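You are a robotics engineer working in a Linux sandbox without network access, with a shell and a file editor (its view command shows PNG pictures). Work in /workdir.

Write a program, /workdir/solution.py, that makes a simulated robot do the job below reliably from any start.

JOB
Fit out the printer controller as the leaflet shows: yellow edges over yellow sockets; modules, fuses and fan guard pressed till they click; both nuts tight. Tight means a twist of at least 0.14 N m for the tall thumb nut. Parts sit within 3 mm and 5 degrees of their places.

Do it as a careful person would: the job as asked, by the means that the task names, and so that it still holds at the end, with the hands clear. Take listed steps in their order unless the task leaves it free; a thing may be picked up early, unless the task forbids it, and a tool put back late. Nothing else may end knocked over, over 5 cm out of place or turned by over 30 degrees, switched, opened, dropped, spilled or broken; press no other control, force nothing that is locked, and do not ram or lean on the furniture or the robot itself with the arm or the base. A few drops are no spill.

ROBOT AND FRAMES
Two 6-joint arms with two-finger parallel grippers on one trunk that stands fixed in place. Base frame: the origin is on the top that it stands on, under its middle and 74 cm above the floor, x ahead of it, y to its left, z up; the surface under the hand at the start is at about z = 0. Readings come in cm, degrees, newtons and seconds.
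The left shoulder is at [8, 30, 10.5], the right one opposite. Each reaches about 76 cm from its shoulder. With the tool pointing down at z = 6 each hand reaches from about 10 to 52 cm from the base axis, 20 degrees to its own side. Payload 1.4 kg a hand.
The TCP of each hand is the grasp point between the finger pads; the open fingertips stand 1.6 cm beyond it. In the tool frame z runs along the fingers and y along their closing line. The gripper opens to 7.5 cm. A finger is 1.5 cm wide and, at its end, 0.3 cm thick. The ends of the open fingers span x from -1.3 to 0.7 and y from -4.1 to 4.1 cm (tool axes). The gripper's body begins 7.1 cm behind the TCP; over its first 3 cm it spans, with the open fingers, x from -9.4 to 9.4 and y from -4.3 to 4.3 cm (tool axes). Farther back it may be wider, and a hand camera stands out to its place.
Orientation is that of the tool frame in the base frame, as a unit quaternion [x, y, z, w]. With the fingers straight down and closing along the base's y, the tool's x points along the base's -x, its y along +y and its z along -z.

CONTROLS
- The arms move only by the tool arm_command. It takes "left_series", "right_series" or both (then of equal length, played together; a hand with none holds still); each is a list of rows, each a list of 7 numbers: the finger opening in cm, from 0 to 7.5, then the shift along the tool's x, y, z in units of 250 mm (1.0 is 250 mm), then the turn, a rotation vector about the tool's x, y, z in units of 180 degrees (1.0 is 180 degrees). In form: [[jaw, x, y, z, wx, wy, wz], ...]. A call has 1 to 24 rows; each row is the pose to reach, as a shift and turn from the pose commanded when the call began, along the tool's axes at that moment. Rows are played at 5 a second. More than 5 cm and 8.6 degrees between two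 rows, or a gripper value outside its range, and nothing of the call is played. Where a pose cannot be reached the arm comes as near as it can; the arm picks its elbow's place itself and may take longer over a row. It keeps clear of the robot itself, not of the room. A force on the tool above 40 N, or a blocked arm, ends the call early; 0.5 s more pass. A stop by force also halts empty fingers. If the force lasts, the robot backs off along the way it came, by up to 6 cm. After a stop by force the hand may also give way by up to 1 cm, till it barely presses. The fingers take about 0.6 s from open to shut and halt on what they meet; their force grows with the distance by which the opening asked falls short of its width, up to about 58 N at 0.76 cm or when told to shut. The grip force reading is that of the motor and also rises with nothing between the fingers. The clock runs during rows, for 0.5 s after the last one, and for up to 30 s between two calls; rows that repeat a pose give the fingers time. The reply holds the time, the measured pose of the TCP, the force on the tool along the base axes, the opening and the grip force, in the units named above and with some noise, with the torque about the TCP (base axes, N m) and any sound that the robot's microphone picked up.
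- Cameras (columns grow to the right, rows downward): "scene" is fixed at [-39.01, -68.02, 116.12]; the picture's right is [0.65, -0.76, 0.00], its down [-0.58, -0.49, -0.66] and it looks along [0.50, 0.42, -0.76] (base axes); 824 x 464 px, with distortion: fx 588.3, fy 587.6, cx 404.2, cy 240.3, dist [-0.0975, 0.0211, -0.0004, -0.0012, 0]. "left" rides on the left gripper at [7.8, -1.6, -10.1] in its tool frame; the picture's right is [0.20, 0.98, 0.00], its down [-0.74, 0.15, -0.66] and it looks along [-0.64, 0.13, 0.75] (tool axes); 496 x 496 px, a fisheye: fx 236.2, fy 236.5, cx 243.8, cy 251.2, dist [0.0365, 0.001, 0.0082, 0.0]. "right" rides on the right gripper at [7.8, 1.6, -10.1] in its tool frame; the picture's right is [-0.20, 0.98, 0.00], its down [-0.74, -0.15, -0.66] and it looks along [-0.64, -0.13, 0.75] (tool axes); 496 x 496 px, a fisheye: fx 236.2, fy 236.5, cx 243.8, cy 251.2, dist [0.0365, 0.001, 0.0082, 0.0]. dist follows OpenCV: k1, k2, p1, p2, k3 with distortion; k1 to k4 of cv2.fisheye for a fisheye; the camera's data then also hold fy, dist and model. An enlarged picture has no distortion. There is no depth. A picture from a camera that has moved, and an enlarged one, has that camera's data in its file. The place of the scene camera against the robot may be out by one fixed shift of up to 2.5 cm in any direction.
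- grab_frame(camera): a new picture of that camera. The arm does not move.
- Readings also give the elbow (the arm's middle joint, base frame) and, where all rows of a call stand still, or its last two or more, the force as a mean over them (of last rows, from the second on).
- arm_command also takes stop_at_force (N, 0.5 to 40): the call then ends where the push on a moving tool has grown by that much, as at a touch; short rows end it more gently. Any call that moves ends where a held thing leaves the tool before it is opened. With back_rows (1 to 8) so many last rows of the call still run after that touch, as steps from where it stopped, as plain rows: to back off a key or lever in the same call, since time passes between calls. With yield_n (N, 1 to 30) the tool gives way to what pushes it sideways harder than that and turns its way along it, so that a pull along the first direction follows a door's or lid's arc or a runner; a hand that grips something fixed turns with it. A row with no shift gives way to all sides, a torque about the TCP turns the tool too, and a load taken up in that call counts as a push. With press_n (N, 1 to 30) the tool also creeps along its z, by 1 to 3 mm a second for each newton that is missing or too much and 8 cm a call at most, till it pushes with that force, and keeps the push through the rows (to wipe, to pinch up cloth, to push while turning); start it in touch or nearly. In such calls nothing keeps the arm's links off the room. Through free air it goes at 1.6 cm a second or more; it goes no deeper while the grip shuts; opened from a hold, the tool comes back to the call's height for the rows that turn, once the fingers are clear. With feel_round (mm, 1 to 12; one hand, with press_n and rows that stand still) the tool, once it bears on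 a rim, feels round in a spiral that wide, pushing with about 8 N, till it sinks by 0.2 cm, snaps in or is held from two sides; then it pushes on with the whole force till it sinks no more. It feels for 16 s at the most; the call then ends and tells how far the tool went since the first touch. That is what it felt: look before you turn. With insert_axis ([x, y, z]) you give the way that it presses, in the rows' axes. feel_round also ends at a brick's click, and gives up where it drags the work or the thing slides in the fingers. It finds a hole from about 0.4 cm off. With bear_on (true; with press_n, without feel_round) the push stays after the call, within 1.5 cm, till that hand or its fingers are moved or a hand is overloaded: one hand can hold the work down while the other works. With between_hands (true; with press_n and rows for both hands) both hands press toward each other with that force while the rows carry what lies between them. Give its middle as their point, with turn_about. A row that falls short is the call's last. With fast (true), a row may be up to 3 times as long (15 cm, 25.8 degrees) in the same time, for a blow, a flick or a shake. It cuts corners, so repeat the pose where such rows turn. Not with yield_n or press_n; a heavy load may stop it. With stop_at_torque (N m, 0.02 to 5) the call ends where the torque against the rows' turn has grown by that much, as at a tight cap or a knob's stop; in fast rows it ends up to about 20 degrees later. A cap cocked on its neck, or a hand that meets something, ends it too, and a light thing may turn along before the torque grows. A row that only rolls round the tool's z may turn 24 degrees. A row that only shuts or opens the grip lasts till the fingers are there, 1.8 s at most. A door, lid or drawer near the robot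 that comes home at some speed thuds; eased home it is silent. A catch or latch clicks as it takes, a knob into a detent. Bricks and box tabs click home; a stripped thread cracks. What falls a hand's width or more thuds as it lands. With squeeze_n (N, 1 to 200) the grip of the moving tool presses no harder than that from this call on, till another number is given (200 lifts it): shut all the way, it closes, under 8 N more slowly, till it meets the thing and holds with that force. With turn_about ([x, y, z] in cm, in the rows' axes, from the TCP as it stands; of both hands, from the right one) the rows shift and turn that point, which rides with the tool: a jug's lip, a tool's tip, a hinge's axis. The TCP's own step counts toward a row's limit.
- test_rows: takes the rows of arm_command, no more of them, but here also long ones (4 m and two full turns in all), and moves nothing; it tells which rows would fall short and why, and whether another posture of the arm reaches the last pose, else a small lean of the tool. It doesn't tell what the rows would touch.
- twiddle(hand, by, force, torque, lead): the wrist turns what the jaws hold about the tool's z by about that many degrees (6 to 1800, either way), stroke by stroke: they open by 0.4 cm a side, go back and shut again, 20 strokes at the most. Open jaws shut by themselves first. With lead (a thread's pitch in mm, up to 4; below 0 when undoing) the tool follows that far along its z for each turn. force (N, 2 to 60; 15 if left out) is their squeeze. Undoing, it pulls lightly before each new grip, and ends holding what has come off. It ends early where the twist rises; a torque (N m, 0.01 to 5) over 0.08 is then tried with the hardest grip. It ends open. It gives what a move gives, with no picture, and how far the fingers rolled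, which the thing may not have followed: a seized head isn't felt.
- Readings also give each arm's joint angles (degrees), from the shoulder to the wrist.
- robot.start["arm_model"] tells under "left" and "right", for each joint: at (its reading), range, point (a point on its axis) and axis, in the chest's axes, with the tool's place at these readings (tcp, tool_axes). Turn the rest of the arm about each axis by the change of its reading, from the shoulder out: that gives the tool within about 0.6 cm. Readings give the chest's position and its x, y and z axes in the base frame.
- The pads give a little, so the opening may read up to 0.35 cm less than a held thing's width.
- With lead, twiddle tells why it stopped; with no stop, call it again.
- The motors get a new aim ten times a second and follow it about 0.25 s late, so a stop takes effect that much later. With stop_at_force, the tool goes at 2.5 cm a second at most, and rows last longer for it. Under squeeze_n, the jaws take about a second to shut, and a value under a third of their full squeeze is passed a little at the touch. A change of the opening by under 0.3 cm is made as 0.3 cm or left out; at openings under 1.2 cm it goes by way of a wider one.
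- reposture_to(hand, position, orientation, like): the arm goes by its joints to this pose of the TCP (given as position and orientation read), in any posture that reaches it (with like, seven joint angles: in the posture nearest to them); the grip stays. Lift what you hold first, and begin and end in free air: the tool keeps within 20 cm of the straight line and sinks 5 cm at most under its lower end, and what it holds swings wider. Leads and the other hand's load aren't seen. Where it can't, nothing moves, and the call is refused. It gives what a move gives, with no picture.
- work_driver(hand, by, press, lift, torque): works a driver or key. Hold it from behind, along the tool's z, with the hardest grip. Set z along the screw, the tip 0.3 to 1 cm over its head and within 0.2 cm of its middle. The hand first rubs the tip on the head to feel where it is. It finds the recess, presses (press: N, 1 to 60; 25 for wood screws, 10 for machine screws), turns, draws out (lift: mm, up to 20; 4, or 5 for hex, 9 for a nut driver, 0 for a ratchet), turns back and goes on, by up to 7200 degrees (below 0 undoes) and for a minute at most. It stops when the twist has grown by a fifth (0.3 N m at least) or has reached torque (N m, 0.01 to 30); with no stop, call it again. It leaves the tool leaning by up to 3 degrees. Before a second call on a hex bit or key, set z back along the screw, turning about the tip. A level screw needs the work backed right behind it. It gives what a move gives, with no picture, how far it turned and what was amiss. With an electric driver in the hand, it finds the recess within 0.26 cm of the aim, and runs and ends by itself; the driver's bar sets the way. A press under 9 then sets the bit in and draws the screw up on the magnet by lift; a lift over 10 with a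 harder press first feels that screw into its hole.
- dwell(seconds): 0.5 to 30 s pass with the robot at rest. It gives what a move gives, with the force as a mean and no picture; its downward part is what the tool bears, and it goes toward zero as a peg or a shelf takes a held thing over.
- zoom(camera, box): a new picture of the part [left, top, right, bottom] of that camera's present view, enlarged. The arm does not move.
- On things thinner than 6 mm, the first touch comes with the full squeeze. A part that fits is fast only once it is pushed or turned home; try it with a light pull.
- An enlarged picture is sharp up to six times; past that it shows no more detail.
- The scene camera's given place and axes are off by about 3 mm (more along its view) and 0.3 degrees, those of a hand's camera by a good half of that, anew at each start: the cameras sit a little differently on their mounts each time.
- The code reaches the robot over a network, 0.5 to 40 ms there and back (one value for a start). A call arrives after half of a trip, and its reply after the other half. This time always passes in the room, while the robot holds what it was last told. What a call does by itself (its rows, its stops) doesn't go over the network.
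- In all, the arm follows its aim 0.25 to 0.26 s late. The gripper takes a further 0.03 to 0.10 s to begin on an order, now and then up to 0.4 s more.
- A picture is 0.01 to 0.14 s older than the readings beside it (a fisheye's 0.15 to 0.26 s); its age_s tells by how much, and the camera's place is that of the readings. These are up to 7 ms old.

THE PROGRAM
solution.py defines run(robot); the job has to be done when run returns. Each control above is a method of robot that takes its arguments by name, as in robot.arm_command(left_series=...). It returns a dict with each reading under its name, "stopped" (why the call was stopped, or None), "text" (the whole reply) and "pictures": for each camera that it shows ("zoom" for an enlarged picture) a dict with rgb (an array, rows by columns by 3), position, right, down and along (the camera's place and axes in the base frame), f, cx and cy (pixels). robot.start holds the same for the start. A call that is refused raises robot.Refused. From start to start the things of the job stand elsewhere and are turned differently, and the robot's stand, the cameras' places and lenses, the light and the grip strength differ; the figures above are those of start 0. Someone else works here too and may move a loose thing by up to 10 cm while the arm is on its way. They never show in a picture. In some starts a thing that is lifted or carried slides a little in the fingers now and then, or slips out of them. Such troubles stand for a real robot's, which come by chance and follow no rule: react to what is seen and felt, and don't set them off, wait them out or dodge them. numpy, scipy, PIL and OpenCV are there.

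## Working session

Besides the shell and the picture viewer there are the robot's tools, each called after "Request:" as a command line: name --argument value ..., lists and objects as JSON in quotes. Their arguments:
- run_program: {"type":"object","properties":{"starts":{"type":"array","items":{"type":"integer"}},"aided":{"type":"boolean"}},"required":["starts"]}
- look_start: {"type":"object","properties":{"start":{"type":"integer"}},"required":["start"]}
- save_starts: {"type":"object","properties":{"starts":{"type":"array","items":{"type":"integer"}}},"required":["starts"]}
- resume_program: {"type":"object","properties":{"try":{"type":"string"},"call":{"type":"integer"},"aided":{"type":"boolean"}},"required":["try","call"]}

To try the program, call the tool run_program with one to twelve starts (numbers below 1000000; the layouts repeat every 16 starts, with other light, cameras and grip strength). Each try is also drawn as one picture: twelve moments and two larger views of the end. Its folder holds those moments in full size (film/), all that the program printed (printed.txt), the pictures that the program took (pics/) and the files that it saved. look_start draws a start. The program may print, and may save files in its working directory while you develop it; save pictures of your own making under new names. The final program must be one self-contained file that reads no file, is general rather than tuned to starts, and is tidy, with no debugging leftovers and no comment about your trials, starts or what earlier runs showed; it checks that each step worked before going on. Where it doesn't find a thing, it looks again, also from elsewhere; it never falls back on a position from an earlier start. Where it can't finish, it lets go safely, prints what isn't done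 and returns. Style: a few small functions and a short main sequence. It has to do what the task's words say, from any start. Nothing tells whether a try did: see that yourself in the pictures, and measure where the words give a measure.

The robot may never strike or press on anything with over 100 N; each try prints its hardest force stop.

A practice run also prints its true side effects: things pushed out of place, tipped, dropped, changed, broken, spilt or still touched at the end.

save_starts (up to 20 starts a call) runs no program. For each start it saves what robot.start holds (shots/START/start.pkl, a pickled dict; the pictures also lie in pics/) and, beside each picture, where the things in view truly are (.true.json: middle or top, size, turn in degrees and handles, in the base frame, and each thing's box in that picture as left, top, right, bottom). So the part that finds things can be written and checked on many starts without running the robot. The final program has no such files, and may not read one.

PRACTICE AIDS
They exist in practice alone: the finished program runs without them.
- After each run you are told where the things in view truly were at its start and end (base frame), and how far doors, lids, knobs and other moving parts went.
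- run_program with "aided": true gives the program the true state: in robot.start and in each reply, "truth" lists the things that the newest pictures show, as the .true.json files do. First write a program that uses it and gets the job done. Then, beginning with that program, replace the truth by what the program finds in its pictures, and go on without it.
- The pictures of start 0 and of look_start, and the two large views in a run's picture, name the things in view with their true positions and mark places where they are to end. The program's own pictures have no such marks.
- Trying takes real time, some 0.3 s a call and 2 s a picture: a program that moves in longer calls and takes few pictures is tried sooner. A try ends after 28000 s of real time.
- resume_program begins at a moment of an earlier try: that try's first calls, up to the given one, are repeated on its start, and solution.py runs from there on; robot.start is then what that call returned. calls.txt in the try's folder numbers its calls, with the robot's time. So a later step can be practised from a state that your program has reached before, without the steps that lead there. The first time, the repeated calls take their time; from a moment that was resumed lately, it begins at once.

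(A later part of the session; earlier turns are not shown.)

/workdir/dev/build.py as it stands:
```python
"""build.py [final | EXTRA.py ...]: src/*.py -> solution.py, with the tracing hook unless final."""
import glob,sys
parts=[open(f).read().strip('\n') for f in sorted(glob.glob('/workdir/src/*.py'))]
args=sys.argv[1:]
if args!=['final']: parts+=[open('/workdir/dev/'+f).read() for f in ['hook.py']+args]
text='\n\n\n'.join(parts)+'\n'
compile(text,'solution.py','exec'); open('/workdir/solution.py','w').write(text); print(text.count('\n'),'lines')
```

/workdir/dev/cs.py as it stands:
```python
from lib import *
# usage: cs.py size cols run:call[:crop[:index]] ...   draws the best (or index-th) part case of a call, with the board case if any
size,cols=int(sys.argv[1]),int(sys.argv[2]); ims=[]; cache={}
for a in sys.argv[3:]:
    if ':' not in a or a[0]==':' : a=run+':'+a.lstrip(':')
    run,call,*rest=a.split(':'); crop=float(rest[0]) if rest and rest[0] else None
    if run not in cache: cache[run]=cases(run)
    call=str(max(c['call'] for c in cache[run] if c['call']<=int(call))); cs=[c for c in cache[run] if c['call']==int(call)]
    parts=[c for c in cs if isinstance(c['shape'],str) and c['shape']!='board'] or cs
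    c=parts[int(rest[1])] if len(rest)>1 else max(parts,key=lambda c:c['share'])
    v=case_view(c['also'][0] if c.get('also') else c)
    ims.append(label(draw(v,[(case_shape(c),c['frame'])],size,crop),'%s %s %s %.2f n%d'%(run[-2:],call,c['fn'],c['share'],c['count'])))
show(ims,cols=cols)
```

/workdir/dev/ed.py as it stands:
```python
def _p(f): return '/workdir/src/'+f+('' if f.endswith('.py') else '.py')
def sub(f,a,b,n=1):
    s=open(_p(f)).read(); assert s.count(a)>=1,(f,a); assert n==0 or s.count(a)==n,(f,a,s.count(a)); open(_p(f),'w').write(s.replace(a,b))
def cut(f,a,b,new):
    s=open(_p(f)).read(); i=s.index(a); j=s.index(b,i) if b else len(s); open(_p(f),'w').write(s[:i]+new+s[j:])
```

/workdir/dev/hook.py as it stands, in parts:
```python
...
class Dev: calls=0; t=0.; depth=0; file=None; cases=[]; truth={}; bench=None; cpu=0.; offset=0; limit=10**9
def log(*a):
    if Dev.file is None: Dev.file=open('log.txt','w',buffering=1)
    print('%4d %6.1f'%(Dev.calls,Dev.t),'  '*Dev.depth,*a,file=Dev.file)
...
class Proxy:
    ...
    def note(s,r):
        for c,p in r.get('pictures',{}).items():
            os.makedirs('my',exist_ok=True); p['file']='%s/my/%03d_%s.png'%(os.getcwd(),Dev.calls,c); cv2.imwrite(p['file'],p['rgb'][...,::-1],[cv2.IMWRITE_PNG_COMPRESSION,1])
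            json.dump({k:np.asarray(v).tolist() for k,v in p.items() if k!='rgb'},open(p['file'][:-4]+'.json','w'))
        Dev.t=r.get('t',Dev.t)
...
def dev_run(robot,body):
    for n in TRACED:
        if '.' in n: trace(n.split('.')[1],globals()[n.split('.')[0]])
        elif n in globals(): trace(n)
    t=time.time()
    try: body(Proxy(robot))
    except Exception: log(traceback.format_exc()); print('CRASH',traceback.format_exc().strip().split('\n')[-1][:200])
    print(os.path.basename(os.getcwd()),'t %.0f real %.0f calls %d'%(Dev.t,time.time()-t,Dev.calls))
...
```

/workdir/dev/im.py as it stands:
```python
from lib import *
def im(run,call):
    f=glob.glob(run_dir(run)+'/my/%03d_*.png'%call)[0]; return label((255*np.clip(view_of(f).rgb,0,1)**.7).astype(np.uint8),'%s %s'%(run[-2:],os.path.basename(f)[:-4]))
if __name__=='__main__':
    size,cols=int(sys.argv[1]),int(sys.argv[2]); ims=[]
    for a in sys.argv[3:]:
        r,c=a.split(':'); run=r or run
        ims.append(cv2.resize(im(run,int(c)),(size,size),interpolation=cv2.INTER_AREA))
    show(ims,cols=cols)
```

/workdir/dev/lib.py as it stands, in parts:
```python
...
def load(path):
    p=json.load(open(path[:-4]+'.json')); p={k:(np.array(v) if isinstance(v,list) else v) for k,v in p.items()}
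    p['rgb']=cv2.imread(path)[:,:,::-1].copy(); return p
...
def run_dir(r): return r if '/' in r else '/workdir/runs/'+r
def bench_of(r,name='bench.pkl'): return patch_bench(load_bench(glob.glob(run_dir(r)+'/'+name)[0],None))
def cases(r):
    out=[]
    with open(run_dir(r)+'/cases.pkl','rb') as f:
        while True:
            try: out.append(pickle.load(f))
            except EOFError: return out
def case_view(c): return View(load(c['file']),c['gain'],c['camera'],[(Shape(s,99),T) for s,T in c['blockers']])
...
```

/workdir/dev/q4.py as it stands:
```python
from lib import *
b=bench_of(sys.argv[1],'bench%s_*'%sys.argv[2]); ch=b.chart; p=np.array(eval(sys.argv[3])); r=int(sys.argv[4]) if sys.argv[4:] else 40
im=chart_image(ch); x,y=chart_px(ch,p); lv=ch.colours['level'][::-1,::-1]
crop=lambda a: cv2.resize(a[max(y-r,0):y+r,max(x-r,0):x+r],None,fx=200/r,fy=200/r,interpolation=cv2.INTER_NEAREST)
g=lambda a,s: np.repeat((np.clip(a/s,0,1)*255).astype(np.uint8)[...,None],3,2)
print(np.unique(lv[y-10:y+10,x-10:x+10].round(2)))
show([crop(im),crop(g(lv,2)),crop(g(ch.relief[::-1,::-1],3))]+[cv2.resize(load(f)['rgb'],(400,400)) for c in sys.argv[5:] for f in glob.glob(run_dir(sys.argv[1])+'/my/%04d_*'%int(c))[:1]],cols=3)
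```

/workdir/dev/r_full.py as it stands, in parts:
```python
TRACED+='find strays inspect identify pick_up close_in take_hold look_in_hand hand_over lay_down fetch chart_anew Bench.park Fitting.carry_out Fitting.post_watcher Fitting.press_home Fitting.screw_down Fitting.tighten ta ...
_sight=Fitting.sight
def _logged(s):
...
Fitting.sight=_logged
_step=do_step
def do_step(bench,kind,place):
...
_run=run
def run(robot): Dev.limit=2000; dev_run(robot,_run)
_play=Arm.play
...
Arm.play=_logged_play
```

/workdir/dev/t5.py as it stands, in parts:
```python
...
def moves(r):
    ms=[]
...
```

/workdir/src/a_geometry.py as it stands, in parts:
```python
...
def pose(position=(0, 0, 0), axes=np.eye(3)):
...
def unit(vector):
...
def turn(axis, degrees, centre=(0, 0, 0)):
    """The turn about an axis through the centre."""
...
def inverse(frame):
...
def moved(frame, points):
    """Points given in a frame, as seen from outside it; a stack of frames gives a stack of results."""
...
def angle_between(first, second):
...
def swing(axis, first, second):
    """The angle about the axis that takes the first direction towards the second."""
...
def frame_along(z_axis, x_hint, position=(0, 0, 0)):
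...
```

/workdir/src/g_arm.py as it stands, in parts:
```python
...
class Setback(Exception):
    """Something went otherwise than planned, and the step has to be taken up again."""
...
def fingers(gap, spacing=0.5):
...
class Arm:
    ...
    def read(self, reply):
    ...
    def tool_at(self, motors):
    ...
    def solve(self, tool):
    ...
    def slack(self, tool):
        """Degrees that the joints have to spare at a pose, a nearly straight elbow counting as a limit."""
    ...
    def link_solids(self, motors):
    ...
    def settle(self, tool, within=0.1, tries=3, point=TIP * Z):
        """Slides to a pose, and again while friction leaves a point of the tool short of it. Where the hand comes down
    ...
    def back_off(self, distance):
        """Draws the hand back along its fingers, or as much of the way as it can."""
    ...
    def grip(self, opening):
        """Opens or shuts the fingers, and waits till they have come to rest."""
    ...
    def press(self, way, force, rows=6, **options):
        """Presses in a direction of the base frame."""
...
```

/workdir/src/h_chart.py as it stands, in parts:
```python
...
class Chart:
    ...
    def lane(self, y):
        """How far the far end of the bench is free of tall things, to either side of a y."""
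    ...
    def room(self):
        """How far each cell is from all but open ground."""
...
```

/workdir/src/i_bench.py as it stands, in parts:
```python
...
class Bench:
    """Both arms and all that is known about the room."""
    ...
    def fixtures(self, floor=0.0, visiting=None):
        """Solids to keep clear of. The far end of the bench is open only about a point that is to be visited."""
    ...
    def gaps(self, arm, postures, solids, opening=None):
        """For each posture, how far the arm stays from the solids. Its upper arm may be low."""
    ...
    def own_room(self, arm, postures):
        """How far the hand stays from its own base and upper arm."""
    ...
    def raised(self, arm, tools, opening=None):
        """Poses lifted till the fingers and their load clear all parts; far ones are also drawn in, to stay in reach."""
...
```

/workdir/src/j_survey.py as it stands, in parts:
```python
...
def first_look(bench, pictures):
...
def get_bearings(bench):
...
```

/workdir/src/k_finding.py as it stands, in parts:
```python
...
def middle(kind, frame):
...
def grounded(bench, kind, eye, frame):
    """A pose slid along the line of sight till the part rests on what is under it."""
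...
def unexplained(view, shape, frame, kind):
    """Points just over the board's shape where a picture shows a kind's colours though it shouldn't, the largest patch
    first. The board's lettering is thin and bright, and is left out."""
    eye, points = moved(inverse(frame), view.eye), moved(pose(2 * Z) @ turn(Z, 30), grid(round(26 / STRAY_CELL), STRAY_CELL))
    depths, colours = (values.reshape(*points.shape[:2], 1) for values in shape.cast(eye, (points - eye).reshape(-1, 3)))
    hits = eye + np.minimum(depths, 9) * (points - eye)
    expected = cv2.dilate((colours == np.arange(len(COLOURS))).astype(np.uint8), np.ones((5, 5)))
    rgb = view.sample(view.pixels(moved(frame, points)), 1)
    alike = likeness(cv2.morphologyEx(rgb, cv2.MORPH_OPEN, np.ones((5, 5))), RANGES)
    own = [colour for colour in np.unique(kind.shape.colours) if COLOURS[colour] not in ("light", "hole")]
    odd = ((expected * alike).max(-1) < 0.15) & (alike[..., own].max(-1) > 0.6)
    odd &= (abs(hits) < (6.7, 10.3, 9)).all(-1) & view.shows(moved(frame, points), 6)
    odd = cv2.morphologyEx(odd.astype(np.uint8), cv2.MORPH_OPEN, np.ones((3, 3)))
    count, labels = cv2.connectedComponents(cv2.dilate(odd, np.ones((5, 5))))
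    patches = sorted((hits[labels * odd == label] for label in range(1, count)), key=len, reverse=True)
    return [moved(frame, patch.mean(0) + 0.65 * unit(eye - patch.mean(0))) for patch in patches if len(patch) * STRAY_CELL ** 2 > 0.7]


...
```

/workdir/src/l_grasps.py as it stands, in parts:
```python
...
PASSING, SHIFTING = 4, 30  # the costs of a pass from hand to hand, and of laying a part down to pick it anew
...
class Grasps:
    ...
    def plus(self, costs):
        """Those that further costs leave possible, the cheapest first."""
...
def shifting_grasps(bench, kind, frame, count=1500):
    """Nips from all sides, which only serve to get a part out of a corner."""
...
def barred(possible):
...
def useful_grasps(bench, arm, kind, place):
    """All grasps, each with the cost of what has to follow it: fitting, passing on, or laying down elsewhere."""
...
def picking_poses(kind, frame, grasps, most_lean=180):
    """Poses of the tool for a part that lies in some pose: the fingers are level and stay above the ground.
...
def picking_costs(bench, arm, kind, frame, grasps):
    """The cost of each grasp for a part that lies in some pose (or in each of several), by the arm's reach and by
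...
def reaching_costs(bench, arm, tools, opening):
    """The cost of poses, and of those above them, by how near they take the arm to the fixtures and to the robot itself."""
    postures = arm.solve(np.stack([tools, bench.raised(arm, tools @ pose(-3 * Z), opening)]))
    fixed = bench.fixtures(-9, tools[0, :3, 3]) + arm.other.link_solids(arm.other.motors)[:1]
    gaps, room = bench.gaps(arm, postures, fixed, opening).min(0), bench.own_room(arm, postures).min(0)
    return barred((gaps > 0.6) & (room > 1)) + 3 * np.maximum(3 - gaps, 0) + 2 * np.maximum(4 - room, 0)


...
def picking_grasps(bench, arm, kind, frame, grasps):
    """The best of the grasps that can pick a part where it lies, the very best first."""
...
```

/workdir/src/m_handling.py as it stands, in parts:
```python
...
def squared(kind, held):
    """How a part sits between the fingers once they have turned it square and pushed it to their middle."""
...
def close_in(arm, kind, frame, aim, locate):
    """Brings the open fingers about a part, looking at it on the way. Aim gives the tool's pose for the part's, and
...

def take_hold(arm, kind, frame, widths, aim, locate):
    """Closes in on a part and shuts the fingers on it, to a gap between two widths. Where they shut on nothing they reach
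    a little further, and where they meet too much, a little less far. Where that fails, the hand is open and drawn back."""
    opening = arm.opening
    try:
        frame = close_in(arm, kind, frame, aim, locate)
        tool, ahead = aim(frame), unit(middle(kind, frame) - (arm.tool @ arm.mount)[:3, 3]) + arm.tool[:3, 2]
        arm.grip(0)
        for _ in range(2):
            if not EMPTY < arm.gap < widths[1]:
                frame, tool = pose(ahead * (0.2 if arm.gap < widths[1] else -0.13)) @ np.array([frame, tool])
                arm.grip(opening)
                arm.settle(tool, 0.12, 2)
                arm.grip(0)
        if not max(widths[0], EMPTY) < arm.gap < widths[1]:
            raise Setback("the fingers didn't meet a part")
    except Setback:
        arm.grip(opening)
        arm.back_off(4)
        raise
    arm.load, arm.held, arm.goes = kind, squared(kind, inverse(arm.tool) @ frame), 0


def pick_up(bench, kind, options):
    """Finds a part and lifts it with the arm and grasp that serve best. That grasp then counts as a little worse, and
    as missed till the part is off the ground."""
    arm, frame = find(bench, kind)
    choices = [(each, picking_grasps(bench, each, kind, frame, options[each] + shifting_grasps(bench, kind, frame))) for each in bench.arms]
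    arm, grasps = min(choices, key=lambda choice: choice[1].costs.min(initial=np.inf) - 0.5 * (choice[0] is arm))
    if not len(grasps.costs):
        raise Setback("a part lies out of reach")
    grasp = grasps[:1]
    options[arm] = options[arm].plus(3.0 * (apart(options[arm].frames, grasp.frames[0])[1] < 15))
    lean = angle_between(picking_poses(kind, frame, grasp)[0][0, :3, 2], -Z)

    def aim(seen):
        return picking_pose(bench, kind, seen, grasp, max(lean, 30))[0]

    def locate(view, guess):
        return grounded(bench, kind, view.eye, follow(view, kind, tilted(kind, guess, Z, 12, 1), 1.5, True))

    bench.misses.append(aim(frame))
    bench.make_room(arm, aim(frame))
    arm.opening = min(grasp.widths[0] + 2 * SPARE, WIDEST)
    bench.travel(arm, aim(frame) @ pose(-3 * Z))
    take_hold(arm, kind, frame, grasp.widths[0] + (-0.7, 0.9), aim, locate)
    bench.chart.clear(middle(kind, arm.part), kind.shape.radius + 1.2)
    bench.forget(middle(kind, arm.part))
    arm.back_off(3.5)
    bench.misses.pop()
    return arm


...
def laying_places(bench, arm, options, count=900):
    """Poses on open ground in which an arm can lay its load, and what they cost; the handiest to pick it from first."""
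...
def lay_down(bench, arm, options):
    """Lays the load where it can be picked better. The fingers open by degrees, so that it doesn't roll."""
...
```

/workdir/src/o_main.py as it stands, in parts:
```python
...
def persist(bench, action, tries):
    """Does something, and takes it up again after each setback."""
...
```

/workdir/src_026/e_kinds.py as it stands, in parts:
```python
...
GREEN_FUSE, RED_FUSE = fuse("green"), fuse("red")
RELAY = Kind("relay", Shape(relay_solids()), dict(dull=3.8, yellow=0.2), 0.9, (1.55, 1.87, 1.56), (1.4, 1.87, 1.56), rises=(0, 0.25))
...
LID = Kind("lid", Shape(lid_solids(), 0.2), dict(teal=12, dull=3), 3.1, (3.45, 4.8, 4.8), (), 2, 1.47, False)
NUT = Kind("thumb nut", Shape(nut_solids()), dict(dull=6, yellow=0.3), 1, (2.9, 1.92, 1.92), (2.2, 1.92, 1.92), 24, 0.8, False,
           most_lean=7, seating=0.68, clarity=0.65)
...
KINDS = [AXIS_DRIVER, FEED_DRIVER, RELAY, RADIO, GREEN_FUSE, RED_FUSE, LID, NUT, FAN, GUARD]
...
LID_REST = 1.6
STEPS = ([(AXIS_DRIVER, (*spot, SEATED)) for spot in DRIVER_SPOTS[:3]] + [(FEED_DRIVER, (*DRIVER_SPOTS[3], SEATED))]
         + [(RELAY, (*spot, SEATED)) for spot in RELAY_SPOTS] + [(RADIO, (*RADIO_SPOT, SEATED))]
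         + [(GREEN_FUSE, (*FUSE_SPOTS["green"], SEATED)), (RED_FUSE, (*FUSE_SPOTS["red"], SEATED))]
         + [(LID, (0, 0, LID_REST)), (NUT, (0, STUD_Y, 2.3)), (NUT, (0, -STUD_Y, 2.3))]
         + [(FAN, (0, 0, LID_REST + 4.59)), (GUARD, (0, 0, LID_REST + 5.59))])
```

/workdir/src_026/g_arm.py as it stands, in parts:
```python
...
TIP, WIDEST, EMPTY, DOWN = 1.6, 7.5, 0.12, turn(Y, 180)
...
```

```bash
cd /workdir/dev; ./lg 027_start79 708 880 'SETB|= identify|take_hold|inspect |lay_down|g1\.7.*f5' 110 | grep -v "= inspect" | head -50; echo; ./lg 027_start74 703 860 'SETB|= identify|take_hold|^\d+ inspect |lay_down|j\.00|^7[2-5]\d [lr] ' 110 | sed 's/head pan.*//' | head -60
```

```text
708 inspect right nut [14.06 -24.85 .67]
712 = identify (nut, [15.66 -24.43 1.07 z(-.89 -.45 -.00)])
712 SETBACK a part lies out of reach
712 inspect right nut [13.96 -25.29 .66]
715 = identify (nut, [15.53 -24.21 1.05 z(-.89 -.46 .02)])
715 SETBACK a part lies out of reach
715 inspect right nut [13.84 -25.09 .69]
718 = identify (nut, [15.57 -24.44 1.06 z(-.89 -.46 -.00)])
718 SETBACK a part lies out of reach
718 inspect right nut [13.88 -25.31 .66]
721 = identify (None, None)
724 inspect right nut [28.77 -10.05 6.82]
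727 = identify (None, None)
730 inspect right nut [29.3 -10.47 6.72]
733 = identify (nut, [28.10 -10.58 8.37 z(.99 .00 -.11)])
733 SETBACK a part lies out of reach
733 inspect right nut [29.99 -10.57 7.75]
736 = identify (nut, [28.81 -9.38 6.85 z(.00 -.95 -.32)])
736 SETBACK a part lies out of reach
736 inspect right nut [28.82 -11.17 5.83]
739 = identify (None, None)
742 inspect right nut [28.46 -9.76 6.86]
745 = identify (None, None)
748 inspect right nut [29.89 -11.12 6.71]
751 = identify (None, None)
751 inspect right nut [28.49 -10.04 6.7]
754 = identify (None, None)
754 inspect right nut [13.5 -56.25 .6]
757 = identify (nut, [11.93 -56.68 1.22 z(1.00 .09 -.04)])
759 take_hold right nut [11.93 -56.68 1.22 z(1.00 .09 -.04)] 1.92
760 SETBACK a part is out of sight
762 SETBACK a part is out of sight
762 inspect right nut [13.82 -56.51 .74]
765 = identify (None, None)
768 inspect right nut [29.31 -9.72 6.9]
771 = identify (None, None)
774 inspect right nut [29.08 -10.7 6.6]
777 = identify (None, None)
777 inspect right nut [21.25 -37.75 .6]
780 = identify (fan, [21.57 -37.73 .06 z(.01 .01 1.00)])
780 inspect right nut [35.75 -10.25 .6]
783 = identify (None, None)
783 inspect left nut [49. 61.75 .6]
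786 = identify (None, None)
786 inspect left nut [20.75 71. .6]
789 = identify (None, None)
789 inspect left nut [30. 71. .6]
792 = identify (None, None)
792 inspect left nut [41. 16. .6]
796 = identify (None, None)

703 inspect left red fuse [59.25 27. .6]
707 = identify (red fuse, [60.24 27.87 .10 z(-.47 -.88 .06)])
708 take_hold left red fuse [60.24 27.87 .10 z(-.47 -.88 .06)] 2.24
715 l 2 j.00 g.00 f39 p [59.33 27.44 2.9] F [-2 -1 -1]
719 l 2 j.00 g.00 f39 p [59.34 27.35 2.61] F [-2 0 2]
720 l 2 j3.64 g3.58 f0 p [59.1 27.14 2.62] F [0 2 4]
721 l 6 j3.64 g3.58 f0 p [59.1 27.13 2.48] F [-8 2 6]
722 l 6 j3.64 g3.56 f0 p [59.09 27.16 2.42] F [-5 3 9]
723 l 2 j.00 g.00 f39 p [59.58 27.37 2.43] F [-7 3 8]
724 l 2 j3.64 g3.58 f0 p [60.52 27.8 2.59] F [-3 4 8]
725 l 7 j3.64 g3.61 f0 p [58.32 29.37 4.92] F [1 1 -1]
725 SETBACK the fingers didnt meet a part
725 inspect left red fuse [59.8 27.04 .35]
726 l 11 j3.64 g3.61 f0 p [45. 37.65 16.27] F [2 1 -1]
728 = identify (red fuse, [61.80 26.76 .12 z(-.40 -.92 .02)])
729 l 11 j3.70 g3.61 f0 p [60.56 27.83 5.2] F [-5 -1 0]
729 take_hold left red fuse [61.80 26.76 .12 z(-.40 -.92 .02)] 2.30
731 l 6 j3.70 g3.61 f0 p [60.75 26.95 3.72] F [-2 0 0]
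733 l 6 j3.70 g3.61 f0 p [61.23 27.25 4.29] F [-4 -2 0]
735 l 6 j3.70 g3.61 f0 p [60.9 27.58 3.77] F [-2 -1 0]
737 l 7 j3.70 g3.61 f0 p [61.62 26.38 2.84] F [1 1 1]
738 l 6 j3.70 g3.61 f0 p [61.42 26.59 2.53] F [5 2 2]
739 l 2 j.00 g.00 f39 p [61.52 26.5 2.52] F [4 2 2]
740 l 2 j3.70 g3.67 f0 p [60.92 26.35 2.51] F [2 2 3]
741 l 6 j3.70 g3.70 f1 p [61.39 26.43 2.45] F [1 4 6]
742 l 6 j3.70 g3.72 f0 p [61.48 26.5 2.4] F [-6 0 2]
743 l 2 j.00 g.00 f38 p [61.48 26.54 2.38] F [-7 0 3]
744 l 2 j3.70 g3.67 f0 p [62.42 26.88 2.54] F [2 2 4]
745 l 7 j3.70 g3.64 f0 p [62.15 26.63 2.4] F [5 8 8]
746 l 6 j3.70 g3.64 f0 p [62. 26.61 2.26] F [1 4 8]
747 l 2 j.00 g.00 f35 p [61.3 26.34 2.16] F [-2 5 9]
748 l 2 j3.70 g3.67 f0 p [59.93 25.95 2.16] F [-6 5 11]
749 l 7 j3.70 g3.70 f0 p [59.67 28.43 4.2] F [1 -1 1]
749 SETBACK the fingers didnt meet a part
749 inspect left red fuse [61.43 25.9 .34]
750 l 14 j3.70 g3.70 f0 p [46.84 26.15 20.46] F [1 0 0]
752 = identify (None, None)
753 l 11 j3.70 g3.70 f0 p [28.49 10.86 16.57] F [1 0 2]
756 l 10 j3.70 g3.70 f0 p [35.49 13.9 16.34] F [-2 1 -1]
758 inspect right red fuse [36.5 -62.5 .6]
759 r 17 j2.59 g2.60 f0 p [32.44 -64.2 12.2] F [-2 3 -1]
761 = identify (None, None)
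761 inspect right red fuse [38.75 -64.25 .6]
764 = identify (None, None)
790 inspect left red fuse [63. 24.5 .6]
793 = identify (None, None)
793 inspect right red fuse [20.75 -9.75 .6]
797 = identify (None, None)
797 inspect right red fuse [27. -26. .6]
800 = identify (None, None)
800 inspect right red fuse [34.5 -70.75 .6]
803 = identify (None, None)
803 inspect right red fuse [44.25 -62.25 .6]
806 = identify (None, None)
806 inspect right red fuse [44.25 -65.75 .6]
809 = identify (None, None)
836 inspect left red fuse [62.75 24.5 .6]
839 = identify (red fuse, [63.30 25.18 .29 z(.10 -.99 .06)])
839 SETBACK a part lies out of reach
839 inspect left red fuse [63.4 24.25 .55]
```

```bash
cd /workdir/dev; export OMP_NUM_THREADS=1 OPENBLAS_NUM_THREADS=1; grep -E "^ *(70[89]|71[0-9]|72[0-4]) " ../runs/027_start74/log.txt | grep -v "~" | sed 's/  */ /g; s/head pan[^]]*]//' | cut -c1-220; python cs.py 330 4 027_start74:707 :709 :711 :734 027_start79:733 :736 :760 :765
```

```text
 708 1221.6 . arm l 13 jaw 3.64 gap 3.67 grip 0 p [58.66 28.84 5.01] F [-4 -1 0] cpu 1.7 
 708 1221.6 take_hold left red fuse [60.24 27.87 0.10 z(-0.47 -0.88 0.06) x(-0.01 0.07 1.00)] 2.24 
 708 1221.6 close_in left red fuse [60.24 27.87 0.10 z(-0.47 -0.88 0.06) x(-0.01 0.07 1.00)] 
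 710 1223.4 . arm l 6 jaw 3.64 gap 3.67 grip 0 p [58.86 27.81 4.19] F [ 0 1 -2] 
 712 1225.3 . arm l 6 jaw 3.64 gap 3.67 grip 0 p [59.01 27.91 4.02] F [-2 -1 0] 
 714 1227.4 . arm l 7 jaw 3.64 gap 3.67 grip 0 p [59.31 27.52 2.83] F [2 0 1] 
 714 1227.4 = close_in [60.28 27.72 0.38 z(-0.45 -0.89 0.02) x(-0.14 0.09 0.99)]
 715 1228.5 . arm l 2 jaw 0.00 gap 0.00 grip 39 p [59.33 27.44 2.9 ] F [-2 -1 -1] 
 716 1229.7 . arm l 2 jaw 3.64 gap 3.61 grip 0 p [59.47 27.53 3.05] F [-4 -1 0] 
 717 1231.4 . arm l 6 jaw 3.64 gap 3.61 grip 0 p [59.18 27.37 2.64] F [0 2 3] 
 718 1233.1 . arm l 6 jaw 3.64 gap 3.61 grip 0 p [59.19 27.3 2.59] F [-3 1 3] 
 719 1234.4 . arm l 2 jaw 0.00 gap 0.00 grip 39 p [59.34 27.35 2.61] F [-2 0 2] 
 720 1235.6 . arm l 2 jaw 3.64 gap 3.58 grip 0 p [59.1 27.14 2.62] F [0 2 4] 
 721 1237.3 . arm l 6 jaw 3.64 gap 3.58 grip 0 p [59.1 27.13 2.48] F [-8 2 6] 
 722 1239.0 . arm l 6 jaw 3.64 gap 3.56 grip 0 p [59.09 27.16 2.42] F [-5 3 9] 
 723 1240.2 . arm l 2 jaw 0.00 gap 0.00 grip 39 p [59.58 27.37 2.43] F [-7 3 8] 
 724 1241.3 . arm l 2 jaw 3.64 gap 3.58 grip 0 p [60.52 27.8 2.59] F [-3 4 8] 
```

View /workdir/pics/m.png

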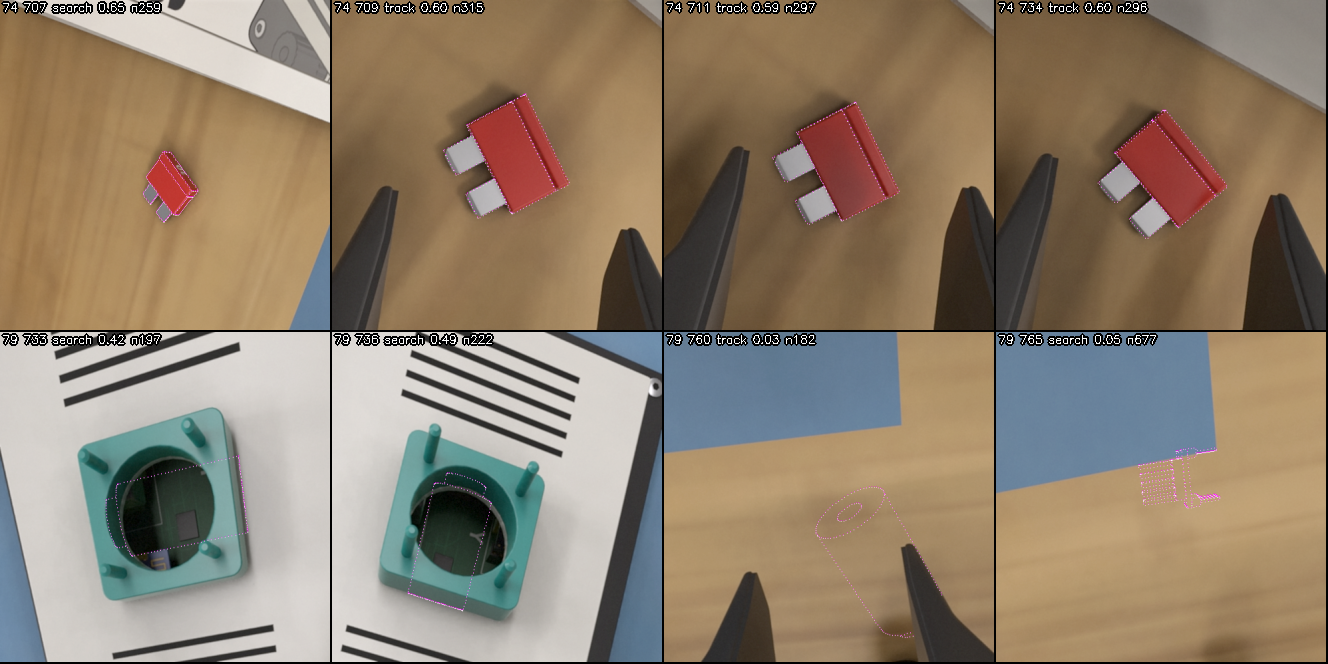

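```bash
cd /workdir/dev; export OMP_NUM_THREADS=1 OPENBLAS_NUM_THREADS=1; grep -A12 "def lid_solids" ../src/c_models.py; cat > q8.py <<'EOF'
from lib import *
run='027_start74'; b=bench_of(run,'bench8_*'); C=cases(run); a=b.arms[0]
c=max([c for c in C if c['call']==707 and c['shape']=='red fuse'],key=lambda c:c['share']); f=grounded(b,RED_FUSE,case_view(c).eye,c['frame']); m=middle(RED_FUSE,f)
print(m,'leaflet',b.leaflet[:2,3],swing(Z,X,b.leaflet[:3,0]),'lane',b.chart.lane(m[1]),a.chain.limits.T)
for lean in (10,20,30,40):
    print('lean',lean)
    for flip in (0,180):
        row=[]
        for h in range(-90,91,15):
            d=turn(Z,h)[:3,0]*np.sin(np.radians(lean))-Z*np.cos(np.radians(lean))
            t=frame_along(d,turn(Z,h+flip)[:3,0],m+.3*Z-TIP*d)[None]
            ps=(t,t@pose(-3*Z),b.raised(a,t@pose(-3*Z),3))
            s=[a.slack(p)[0] for p in ps]; post=a.solve(np.stack([ps[0],ps[2]]))
            g=b.gaps(a,post,b.fixtures(-9,m),3.3).min()
            row.append('%4d/%-3s'%(max(min(s),-99),'%d'%g if np.isfinite(g) else '-'))
        print(' ',flip and 'near' or 'far ',''.join(row))
print('      ',''.join('%5d   '%h for h in range(-90,91,15)))
EOF
python q8.py; python q4.py 027_start74 8 "(55,26)" 70
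```

```text
def lid_solids():
    solids = [box(0, 0, 11.4, 16.4, 0, 3.2, "light"), box(0, 0, 4.8, 4.8, 3.2, 4.59, "teal", 0.42),
              rod(0, 0, 3.6, 4.59, 4.59 + DECAL, "teal", 32)]
    solids += [rod(a * FAN_HOLES, b * FAN_HOLES, 0.38, 4.59, 6.15, "teal") for a, b in QUADRANTS]
    for side in (1, -1):
        solids += [box(0, side * STUD_Y, 2, 2, 0, 0.68, "light", 0.2), rod(0, side * STUD_Y, 0.65, 0.68, 0.68 + DECAL, "hole")]
        solids += [box(0, side * (4.2 + 0.7 * k), 6, 0.24, 3.2, 3.2 + DECAL, "dark") for k in range(5)]
    return solids


DRIVER_SPOTS, RELAY_SPOTS = [(2.6, 5.4), (2.6, 1.8), (2.6, -1.8), (2.6, -5.4)], [(-2.4, 5.4), (-2.4, 1.8)]
RADIO_SPOT, FUSE_SPOTS = (-2.6, -1.9), {"green": (-3.6, -5.6), "red": (-1.0, -5.6)}

[59.8  27.04  0.15] leaflet [51.55  2.26] 0.38160343034499117 lane [-60.    69.75] [[-148.  -88.    2.  -88.    2. -118.]
 [ 173.  118.  175.   88.  178.  118.]]
lean 10
  far   -99/-     3/-4    2/-3  -14/-2  -31/0   -48/0   -58/-1  -41/-2  -24/-3   -7/-3    8/-4  -99/-6  -99/-  
  near  -99/-   -99/-   -99/-   -99/-   -99/-   -99/-   -99/-   -99/-   -99/-   -99/-   -99/-   -99/-   -99/-  
lean 20
  far   -99/-    12/-1    4/-1  -12/0   -30/0   -48/0   -58/-1  -40/-2  -23/-3   -5/-4   11/-4  -99/-7  -99/-  
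  near  -99/-   -99/-2   13/-3   22/-3   27/-3   30/-2   31/-1   29/-2   25/-2   19/-2    6/-2  -99/-   -99/-  
lean 30
  far   -99/-    16/0     5/1   -12/1   -30/1   -48/0   -58/-1  -41/-1  -23/-3   -5/-4   13/-5    1/-7  -99/-  
  near  -99/-     9/-1   25/-1   37/-2   45/-2   49/-2   50/-1   47/-2   42/-3   32/-3   19/-3  -99/-5  -99/-  
lean 40
  far   -99/-    19/2     6/2   -13/1   -32/1   -49/0   -58/0   -42/-1  -24/-2   -5/-4   14/-5    1/-6  -99/-  
  near  -99/-    14/0    35/0    50/0    61/-1   66/-1   68/-1   65/-2   57/-3   44/-4   27/-4  -99/-5  -99/-  
         -90     -75     -60     -45     -30     -15       0      15      30      45      60      75      90   
[0.]
```

View /workdir/pics/m.png

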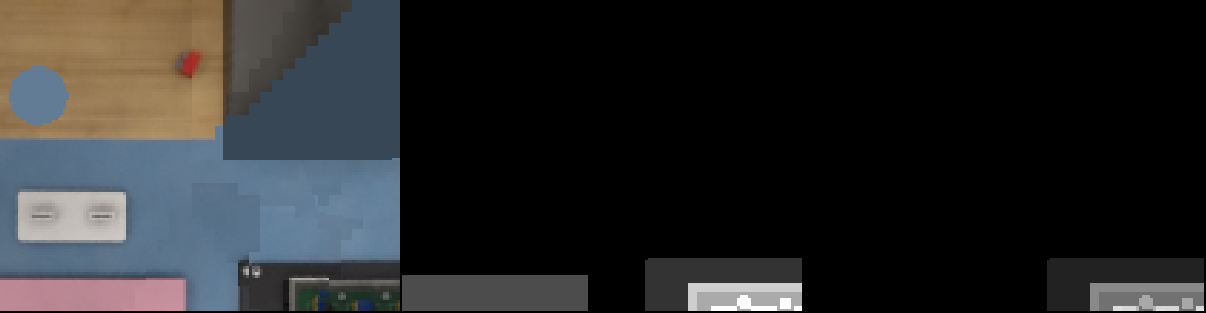

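```bash
cd /workdir/dev; export OMP_NUM_THREADS=1 OPENBLAS_NUM_THREADS=1; cat > q9.py <<'EOF'
from lib import *
for run,step,pairs in (('027_start74',8,((713,(714,718,722)),(736,(738,742,746)))),):
    b=bench_of(run,'bench%d_*'%step); C=cases(run); a=b.arms[0]; M={}
    f=open(run_dir(run)+'/moves.pkl','rb')
    while True:
        try: m=pickle.load(f); M[m['call']]=m
        except EOFError: break
    for call,ends in pairs:
        for k in range(call-6,call+1):
            cs=[c for c in C if c['call']==k and c['shape']=='red fuse']
            if cs: c=max(cs,key=lambda c:c['share']); print(k,'%.2f'%c['share'],middle(RED_FUSE,c['frame']),middle(RED_FUSE,grounded(b,RED_FUSE,case_view(c).eye,c['frame'])))
        for e in ends:
            t=a.tool_at(M[e]['m1']); print('   ',e,M[e]['m1'].round(0),'middle in tool',moved(inverse(t),middle(RED_FUSE,c['frame'])),'lowest corner z',moved(t,fingers(3.0).corners)[:,2].min().round(2),'lean %.0f'%angle_between(t[:3,2],-Z),M[e]['force'])
EOF
python q9.py; cat r_try.py; sed -n 95,113p hook.py
```

```text
707 0.65 [60.32 27.15 -0.65] [59.8  27.04  0.15]
709 0.60 [59.85 26.86  0.08] [59.86 26.87  0.16]
711 0.59 [59.87 26.9   0.17] [59.87 26.9   0.17]
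713 0.60 [59.86 26.88  0.4 ] [59.86 26.88  0.4 ]
    714 [-10.  47.  73.  45.  59. 110.] middle in tool [-0.15  0.04  1.49] lowest corner z 0.07 lean 31 [1.8 0.1 0.9]
    718 [-10.  47.  74.  44.  58. 110.] middle in tool [-0.18 -0.16  1.21] lowest corner z -0.16 lean 32 [-3.2  0.6  2.7]
    722 [-10.  47.  74.  44.  57. 110.] middle in tool [-0.17 -0.31  1.02] lowest corner z -0.33 lean 33 [-5.2  3.2  9.4]
730 0.59 [61.86 25.69  0.06] [61.87 25.71  0.24]
732 0.60 [61.84 25.65  0.17] [61.84 25.66  0.21]
734 0.60 [61.85 25.89  0.08] [61.86 25.9   0.21]
736 0.61 [61.87 25.97  0.14] [61.87 25.98  0.22]
    738 [-11.  62.  47.  62.  53.  97.] middle in tool [-0.44  0.06  1.54] lowest corner z -0.0 lean 37 [5.  1.5 2.1]
    742 [-10.  62.  48.  60.  53.  98.] middle in tool [-0.42  0.1   1.37] lowest corner z -0.16 lean 36 [-5.6  0.4  2.5]
    746 [-10.  62.  49.  58.  53.  98.] middle in tool [-0.36  0.67  1.17] lowest corner z -0.37 lean 37 [0.6 3.7 7.8]
TRACED+='find inspect identify pick_up close_in take_hold look_in_hand hand_over lay_down fetch line_up fit_part chart_anew Bench.park'.split()
PLAN={0:[4,6,7,8],3:[9,10,11,12,13],4:[7,8,4,6],5:[9,10,12,13]}
def body(robot):
    bench=Bench(robot); get_bearings(bench,robot.start['pictures'])
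    for n in PLAN[int(os.getcwd().split('start')[-1])]:
        kind,place=STEPS[n]
        save_bench(bench,'bench%d_%d.pkl'%(n,Dev.calls)); log('STEP',n)
        try:
            arm,goal=fetch(bench,kind,place); fit_part(bench,arm,goal); bench.fitted.append((kind,place))
        except (Setback,Missing) as e:
            log('FAILED',n,e); print('failed',n,e)
            if any(a.load for a in bench.arms) or kind is LID: return
def run(robot): dev_run(robot,body)
        def persistent_load(s,k):
            if k[0]=='kind': return next(x for x in KINDS if x.name==k[1])
            if k[0]=='robot': return robot
            if k[0]=='obj': objs[k[1]]=object.__new__(globals()[k[2]])
            return objs[k[1]]
    with open(name,'rb') as f:
        u=U(f); bench=u.load()
        while True:
            try: i,d=u.load()
            except EOFError: return bench
            objs[i].__dict__.update(d)
def dev_run(robot,body):
    for n in TRACED:
        if '.' in n: trace(n.split('.')[1],globals()[n.split('.')[0]])
        elif n in globals(): trace(n)
    t=time.time()
    try: body(Proxy(robot))
    except Exception: log(traceback.format_exc()); print('CRASH',traceback.format_exc().strip().split('\n')[-1][:200])
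    print(os.path.basename(os.getcwd()),'t %.0f real %.0f calls %d'%(Dev.t,time.time()-t,Dev.calls))
```

```bash
cd /workdir/dev; export OMP_NUM_THREADS=1 OPENBLAS_NUM_THREADS=1; ./lg 027_start79 830 1022 'SETB|= identify|take_hold|^\d+ inspect |lay_down|STEP' 110 | head -24; cat > q10.py <<'EOF'
from lib import *
import time
run='027_start79'; b=bench_of(run,'bench10_*'); C=cases(run); b.misses=[]
c=max([c for c in C if c['call']==712 and c['shape']=='thumb nut'],key=lambda c:c['share']); f=grounded(b,NUT,case_view(c).eye,c['frame']); m=middle(NUT,f); print(m)
for a in b.arms:
    g=useful_grasps(b,a,*STEPS[10])+shifting_grasps(b,NUT,f,6000)
    g1=g.plus(picking_costs(b,a,NUT,f,g)); print(a.side,len(g.costs),len(g1.costs))
    if len(g1.costs):
        tools=picking_poses(NUT,f,g1)[0]; post=a.solve(np.stack([tools,b.raised(a,tools@pose(-3*Z),3.3)]))
        gaps=b.gaps(a,post,b.fixtures(-9,m)+a.other.link_solids(a.other.motors)[:1],3.3).min(0); room=b.own_room(a,post)
        k=np.argsort(-room.min(0))[:5]; print(' gaps',gaps[k],'room',room[:,k],'lean',angle_between(tools[k,:3,2],-Z),'head',swing(Z,X,tools[k,:3,2]),g1.costs[k],post[0,k].round(0))
        print(picking_grasps(b,a,NUT,f,g).costs[:3])
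EOF
python q10.py
```

```text
830 inspect right nut [28.08 -9.65 6.81]
833 = identify (None, None)
833 inspect right nut [13.75 -25.5 .6]
837 = identify (nut, [15.55 -23.97 1.08 z(-.89 -.45 -.01)])
837 SETBACK a part lies out of reach
837 inspect right nut [13.85 -24.83 .67]
841 = identify (nut, [15.62 -24.36 .99 z(-.88 -.48 -.01)])
841 SETBACK a part lies out of reach
841 inspect right nut [13.95 -25.27 .57]
845 = identify (nut, [15.62 -24.00 1.02 z(-.89 -.45 -.01)])
848 take_hold left nut [15.62 -24.00 1.02 z(-.89 -.45 -.01)] 2.17
864 take_hold right nut [28.33 11.96 14.87 z(-.03 -.99 .13)] 1.92
1003 STEP 11
1003 inspect right nut [38. -5. .6]
1007 = identify (None, None)
1007 inspect right nut [5. -58.5 .6]
1011 = identify (nut, [4.08 -58.62 1.04 z(.99 .15 .03)])
1012 take_hold right nut [4.08 -58.62 1.04 z(.99 .15 .03)] 1.92
1022 lay_down right
[ 13.96 -25.29   1.06]
left 6168 768
 gaps [-3.76 -3.05 -3.67 -3.92 -3.09] room [[25.81 25.85 25.82 25.64 25.81]
 [24.06 23.99 23.98 23.95 23.94]] lean [36.08 39.03 39.42 34.35 39.2 ] head [-35.38 -44.07 -37.   -33.68 -42.49] [45.18 42.06 44.48 44.42 42.1 ] [[ 86.  54.  52.  50. 115.  44.]
 [ 86.  48.  65.  37. 113.  34.]
 [ 87.  50.  60.  43. 117.  42.]
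 [ 86.  56.  48.  54. 114.  46.]
 [ 86.  48.  65.  38. 114.  36.]]
[]
right 6168 1696
 gaps [2.49 3.38 2.93 2.79 2.95] room [[ 0.14 -0.01 -0.09  0.03  0.12]
 [ 0.18 -0.07  0.16 -0.1  -0.14]] lean [31.41 23.45 28.31 32.39 29.  ] head [155.63 156.13 158.56 156.26 153.89] [51.14 50.12 51.85 50.69 49.21] [[ -3.   5. 138.  66.  79.  20.]
 [ -1.  -4. 142.  63.  81.  23.]
 [ -1.   2. 139.  65.  80.  20.]
 [ -3.   5. 139.  66.  78.  20.]
 [ -3.   1. 140.  65.  79.  22.]]
[]
```

```bash
cd /workdir/dev; export OMP_NUM_THREADS=1 OPENBLAS_NUM_THREADS=1; sed -i 's/k=np.argsort(-room.min(0))\[:5\]/k=np.argsort(-np.minimum(room.min(0),gaps))[:5]/' q10.py; python q10.py | head -9; ./lg 027_start79 845 860 2 110 | sed 's/head pan.*//'; python im.py 400 3 027_start79:845 :849 :851
```

```text
[ 13.96 -25.29   1.06]
left 6168 768
 gaps [ 0.2   0.1   0.01 -0.04 -0.06] room [[25.37 25.36 25.43 25.44 25.35]
 [23.46 23.33 23.53 23.54 23.14]] lean [43. 43. 43. 43. 43.] head [-129.58 -126.26 -132.74 -133.93 -123.41] [44.14 45.5  42.49 42.03 46.64] [[ 73.  48.  66.  40.  53. -49.]
 [ 73.  46.  70.  36.  55. -45.]
 [ 73.  50.  62.  44.  52. -52.]
 [ 73.  51.  60.  46.  51. -54.]
 [ 73.  44.  73.  33.  56. -42.]]
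[]
845 = identify (nut, [15.62 -24.00 1.02 z(-.89 -.45 -.01)])
846 r 24 j3.32 g3.33 f0 p [27. -40.23 22.42] F [0 0 0]
847 l 14 j3.57 g3.58 f0 p [35.49 3.01 16.63] F [-3 2 -1]
848 l 14 j3.57 g3.58 f0 p [16.22 -21.3 4.36] F [-1 3 0]
848 take_hold left nut [15.62 -24.00 1.02 z(-.89 -.45 -.01)] 2.17
850 l 6 j3.57 g3.58 f0 p [15.6 -23.11 3.61] F [-2 5 4]
852 l 6 j3.57 g3.58 f0 p [15.61 -23.14 3.57] F [0 4 7]
854 l 6 j3.57 g3.58 f0 p [15.52 -23.26 3.4] F [0 7 8]
856 l 7 j3.57 g3.55 f0 p [13.81 -24.76 2.09] F [2 2 4]
857 l 6 j3.57 g3.58 f0 p [13.99 -24.7 2.22] F [2 -4 1]
858 l 2 j.00 g1.76 f52 p [13.99 -24.63 2.23] F [0 -1 1]
859 l 2 j.00 g1.76 f52 p [14. -24.62 2.23] F [0 -1 0]
860 l 7 j.00 g1.76 f52 p [15.27 -22.57 4.41] F [1 -4 0]
```

View /workdir/pics/m.png

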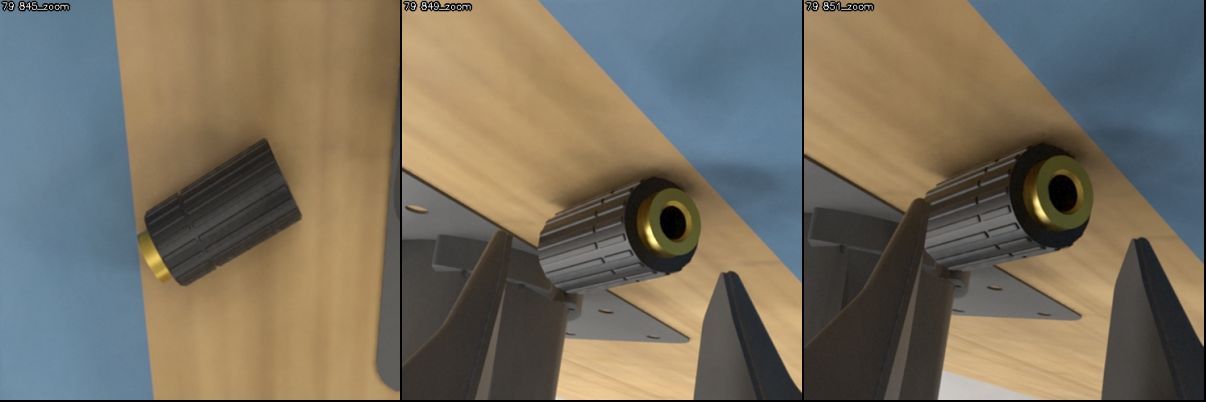

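```bash
cd /workdir/dev; export OMP_NUM_THREADS=1 OPENBLAS_NUM_THREADS=1; python - <<'EOF'
from ed import *
sub('k_finding','(6.7, 10.3, 9)','(6.7, 10.3, LID_REST + 4)')
sub('k_finding','''    first. The board's lettering is thin and bright, and is left out."""''','''    first. The board's lettering, which is thin and bright, and the lid's open hood are left out."""''')
sub('l_grasps','barred((gaps > 0.6) & (room > 1))','barred((gaps > 0.6) & (room > -0.4))')
cut('m_handling','def take_hold(','def pick_up(','''def take_hold(arm, kind, frame, widths, aim, locate, flat=False):
    """Closes in on a part and shuts the fingers on it, to a gap between two widths. About a flat part they first feel for
    the ground; else they try a little further where they shut on nothing, and less far where they meet too much.
    Where that fails, the hand is open and drawn back."""
    opening = arm.opening
    try:
        frame = close_in(arm, kind, frame, aim, locate)
        tool, ahead = aim(frame), unit(middle(kind, frame) - (arm.tool @ arm.mount)[:3, 3]) + arm.tool[:3, 2]
        if flat:
            arm.press(-Z, 1, 5)
        arm.grip(0)
        for _ in range(0 if flat else 2):
            if not EMPTY < arm.gap < widths[1]:
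                frame, tool = pose(ahead * (0.2 if arm.gap < widths[1] else -0.13)) @ np.array([frame, tool])
                arm.grip(opening)
                arm.settle(tool, 0.12, 2)
                arm.grip(0)
        if not max(widths[0], EMPTY) < arm.gap < widths[1]:
            raise Setback("the fingers didn't meet a part")
    except Setback:
        arm.grip(opening)
        arm.back_off(4)
        raise
    arm.load, arm.held, arm.goes = kind, squared(kind, inverse(arm.tool) @ frame), 0


''')
sub('m_handling','''    take_hold(arm, kind, frame, grasp.widths[0] + (-0.7, 0.9), aim, locate)''','''    flat = kind.shape.sizes.min() < THIN and middle(kind, frame)[2] < 1.2 and np.ptp(moved(frame, kind.shape.corners)[:, 2]) < 1
    take_hold(arm, kind, frame, grasp.widths[0] + (-0.7, 0.9), aim, locate, flat)''')
EOF
python - <<'EOF'
from lib import *
print([(k.name,k.shape.sizes.round(2)) for k in KINDS])
EOF
cat > r_pick.py <<'EOF'
exec(open('/workdir/dev/r_full.py').read()) if False else None
EOF
python - <<'EOF'
s=open('r_full.py').read()
s=s.replace("def run(robot): Dev.limit=2000; dev_run(robot,_run)",'''PLAN={10:[8,7],15:[10,8],0:[8,7],8:[10,8],4:[7],14:[7,8]}
def body(robot):
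    bench=Bench(robot); first_look(bench,robot.start['pictures']); persist(bench,lambda:get_bearings(bench),3)
    for n in PLAN[int(os.getcwd().split('start')[-1])%16]:
        kind,place=STEPS[n]
        if kind is NUT:
            log('STEP',n); bench.note(np.array({15:(13.9,-25.2,.6),8:(10.5,4.5,.6)}[int(os.getcwd().split('start')[-1])%16]),NUT)
            options={arm:useful_grasps(bench,arm,kind,place) for arm in bench.arms}
            arm=persist(bench,lambda:pick_up(bench,kind,options),8); log('DONE',n); lay_down(bench,arm,options)
        else: do_step(bench,kind,place)
def run(robot): Dev.limit=260; dev_run(robot,body)''')
open('r_pick.py','w').write(s)
EOF
cat > q11.py <<'EOF'
from lib import *
b=bench_of('027_start76','bench4_*'); print(len(b.misses)); a=b.arms[0]
for kind,n in ((RELAY,4),(NUT,10),(RED_FUSE,8),(LID,9)):
    o={e:useful_grasps(b,e,*STEPS[n]) for e in b.arms}
    a.load,a.held,a.gap=kind,inverse(o[a].frames[0]),o[a].widths[0]
    t=time.time(); f,c=laying_places(b,a,o); print(kind.name,len(f),c[:2],f[0][:3,3],'%.1fs'%(time.time()-t))
    for e in b.arms: print('   ',o[e].costs[:6].round(1),(o[e].costs<SHIFTING).sum())
EOF
python q11.py; cd ..; python dev/build.py r_pick.py
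```

```text
[('axis driver', array([2.03, 1.51, 2.3 ])), ('feed driver', array([2.03, 1.51, 2.3 ])), ('relay', array([1.87, 1.57, 2.38])), ('radio', array([2.89, 2.39, 1.48])), ('green fuse', array([0.5 , 1.9 , 1.88])), ('red fuse', array([0.5 , 1.9 , 1.88])), ('lid', array([11.4 , 20.4 ,  6.15])), ('thumb nut', array([1.92, 1.92, 3.8 ])), ('fan', array([4.02, 4.02, 1.01])), ('fan guard', array([4.2, 4.2, 0.8]))]
1
relay 302 [1.89 1.87] [19.29  4.1   0.  ] 0.4s
    [0.5 0.6 0.8 0.8 2.2 2.2] 79
    [1.  1.  2.3 2.3 3.  3. ] 70
thumb nut 316 [1.94 2.04] [19.85  1.16  0.  ] 0.3s
    [0.7 0.7 0.7 0.7 0.7 0.7] 12
    [5.1 5.1 5.1 5.1 5.4 5.4] 56
red fuse 295 [1.38 1.37] [20.66  2.27  0.  ] 0.3s
    [1.1 1.1 1.4 1.4 2.  2. ] 92
    [0.8 0.8 0.9 0.9 0.9 0.9] 110
lid 552 [5.85 5.86] [24.09 46.36  0.  ] 0.4s
    [0.9 0.9 1.  1.  2.2 2.2] 14
    [1.  1.  1.  1.  2.3 2.3] 12
2374 lines
```

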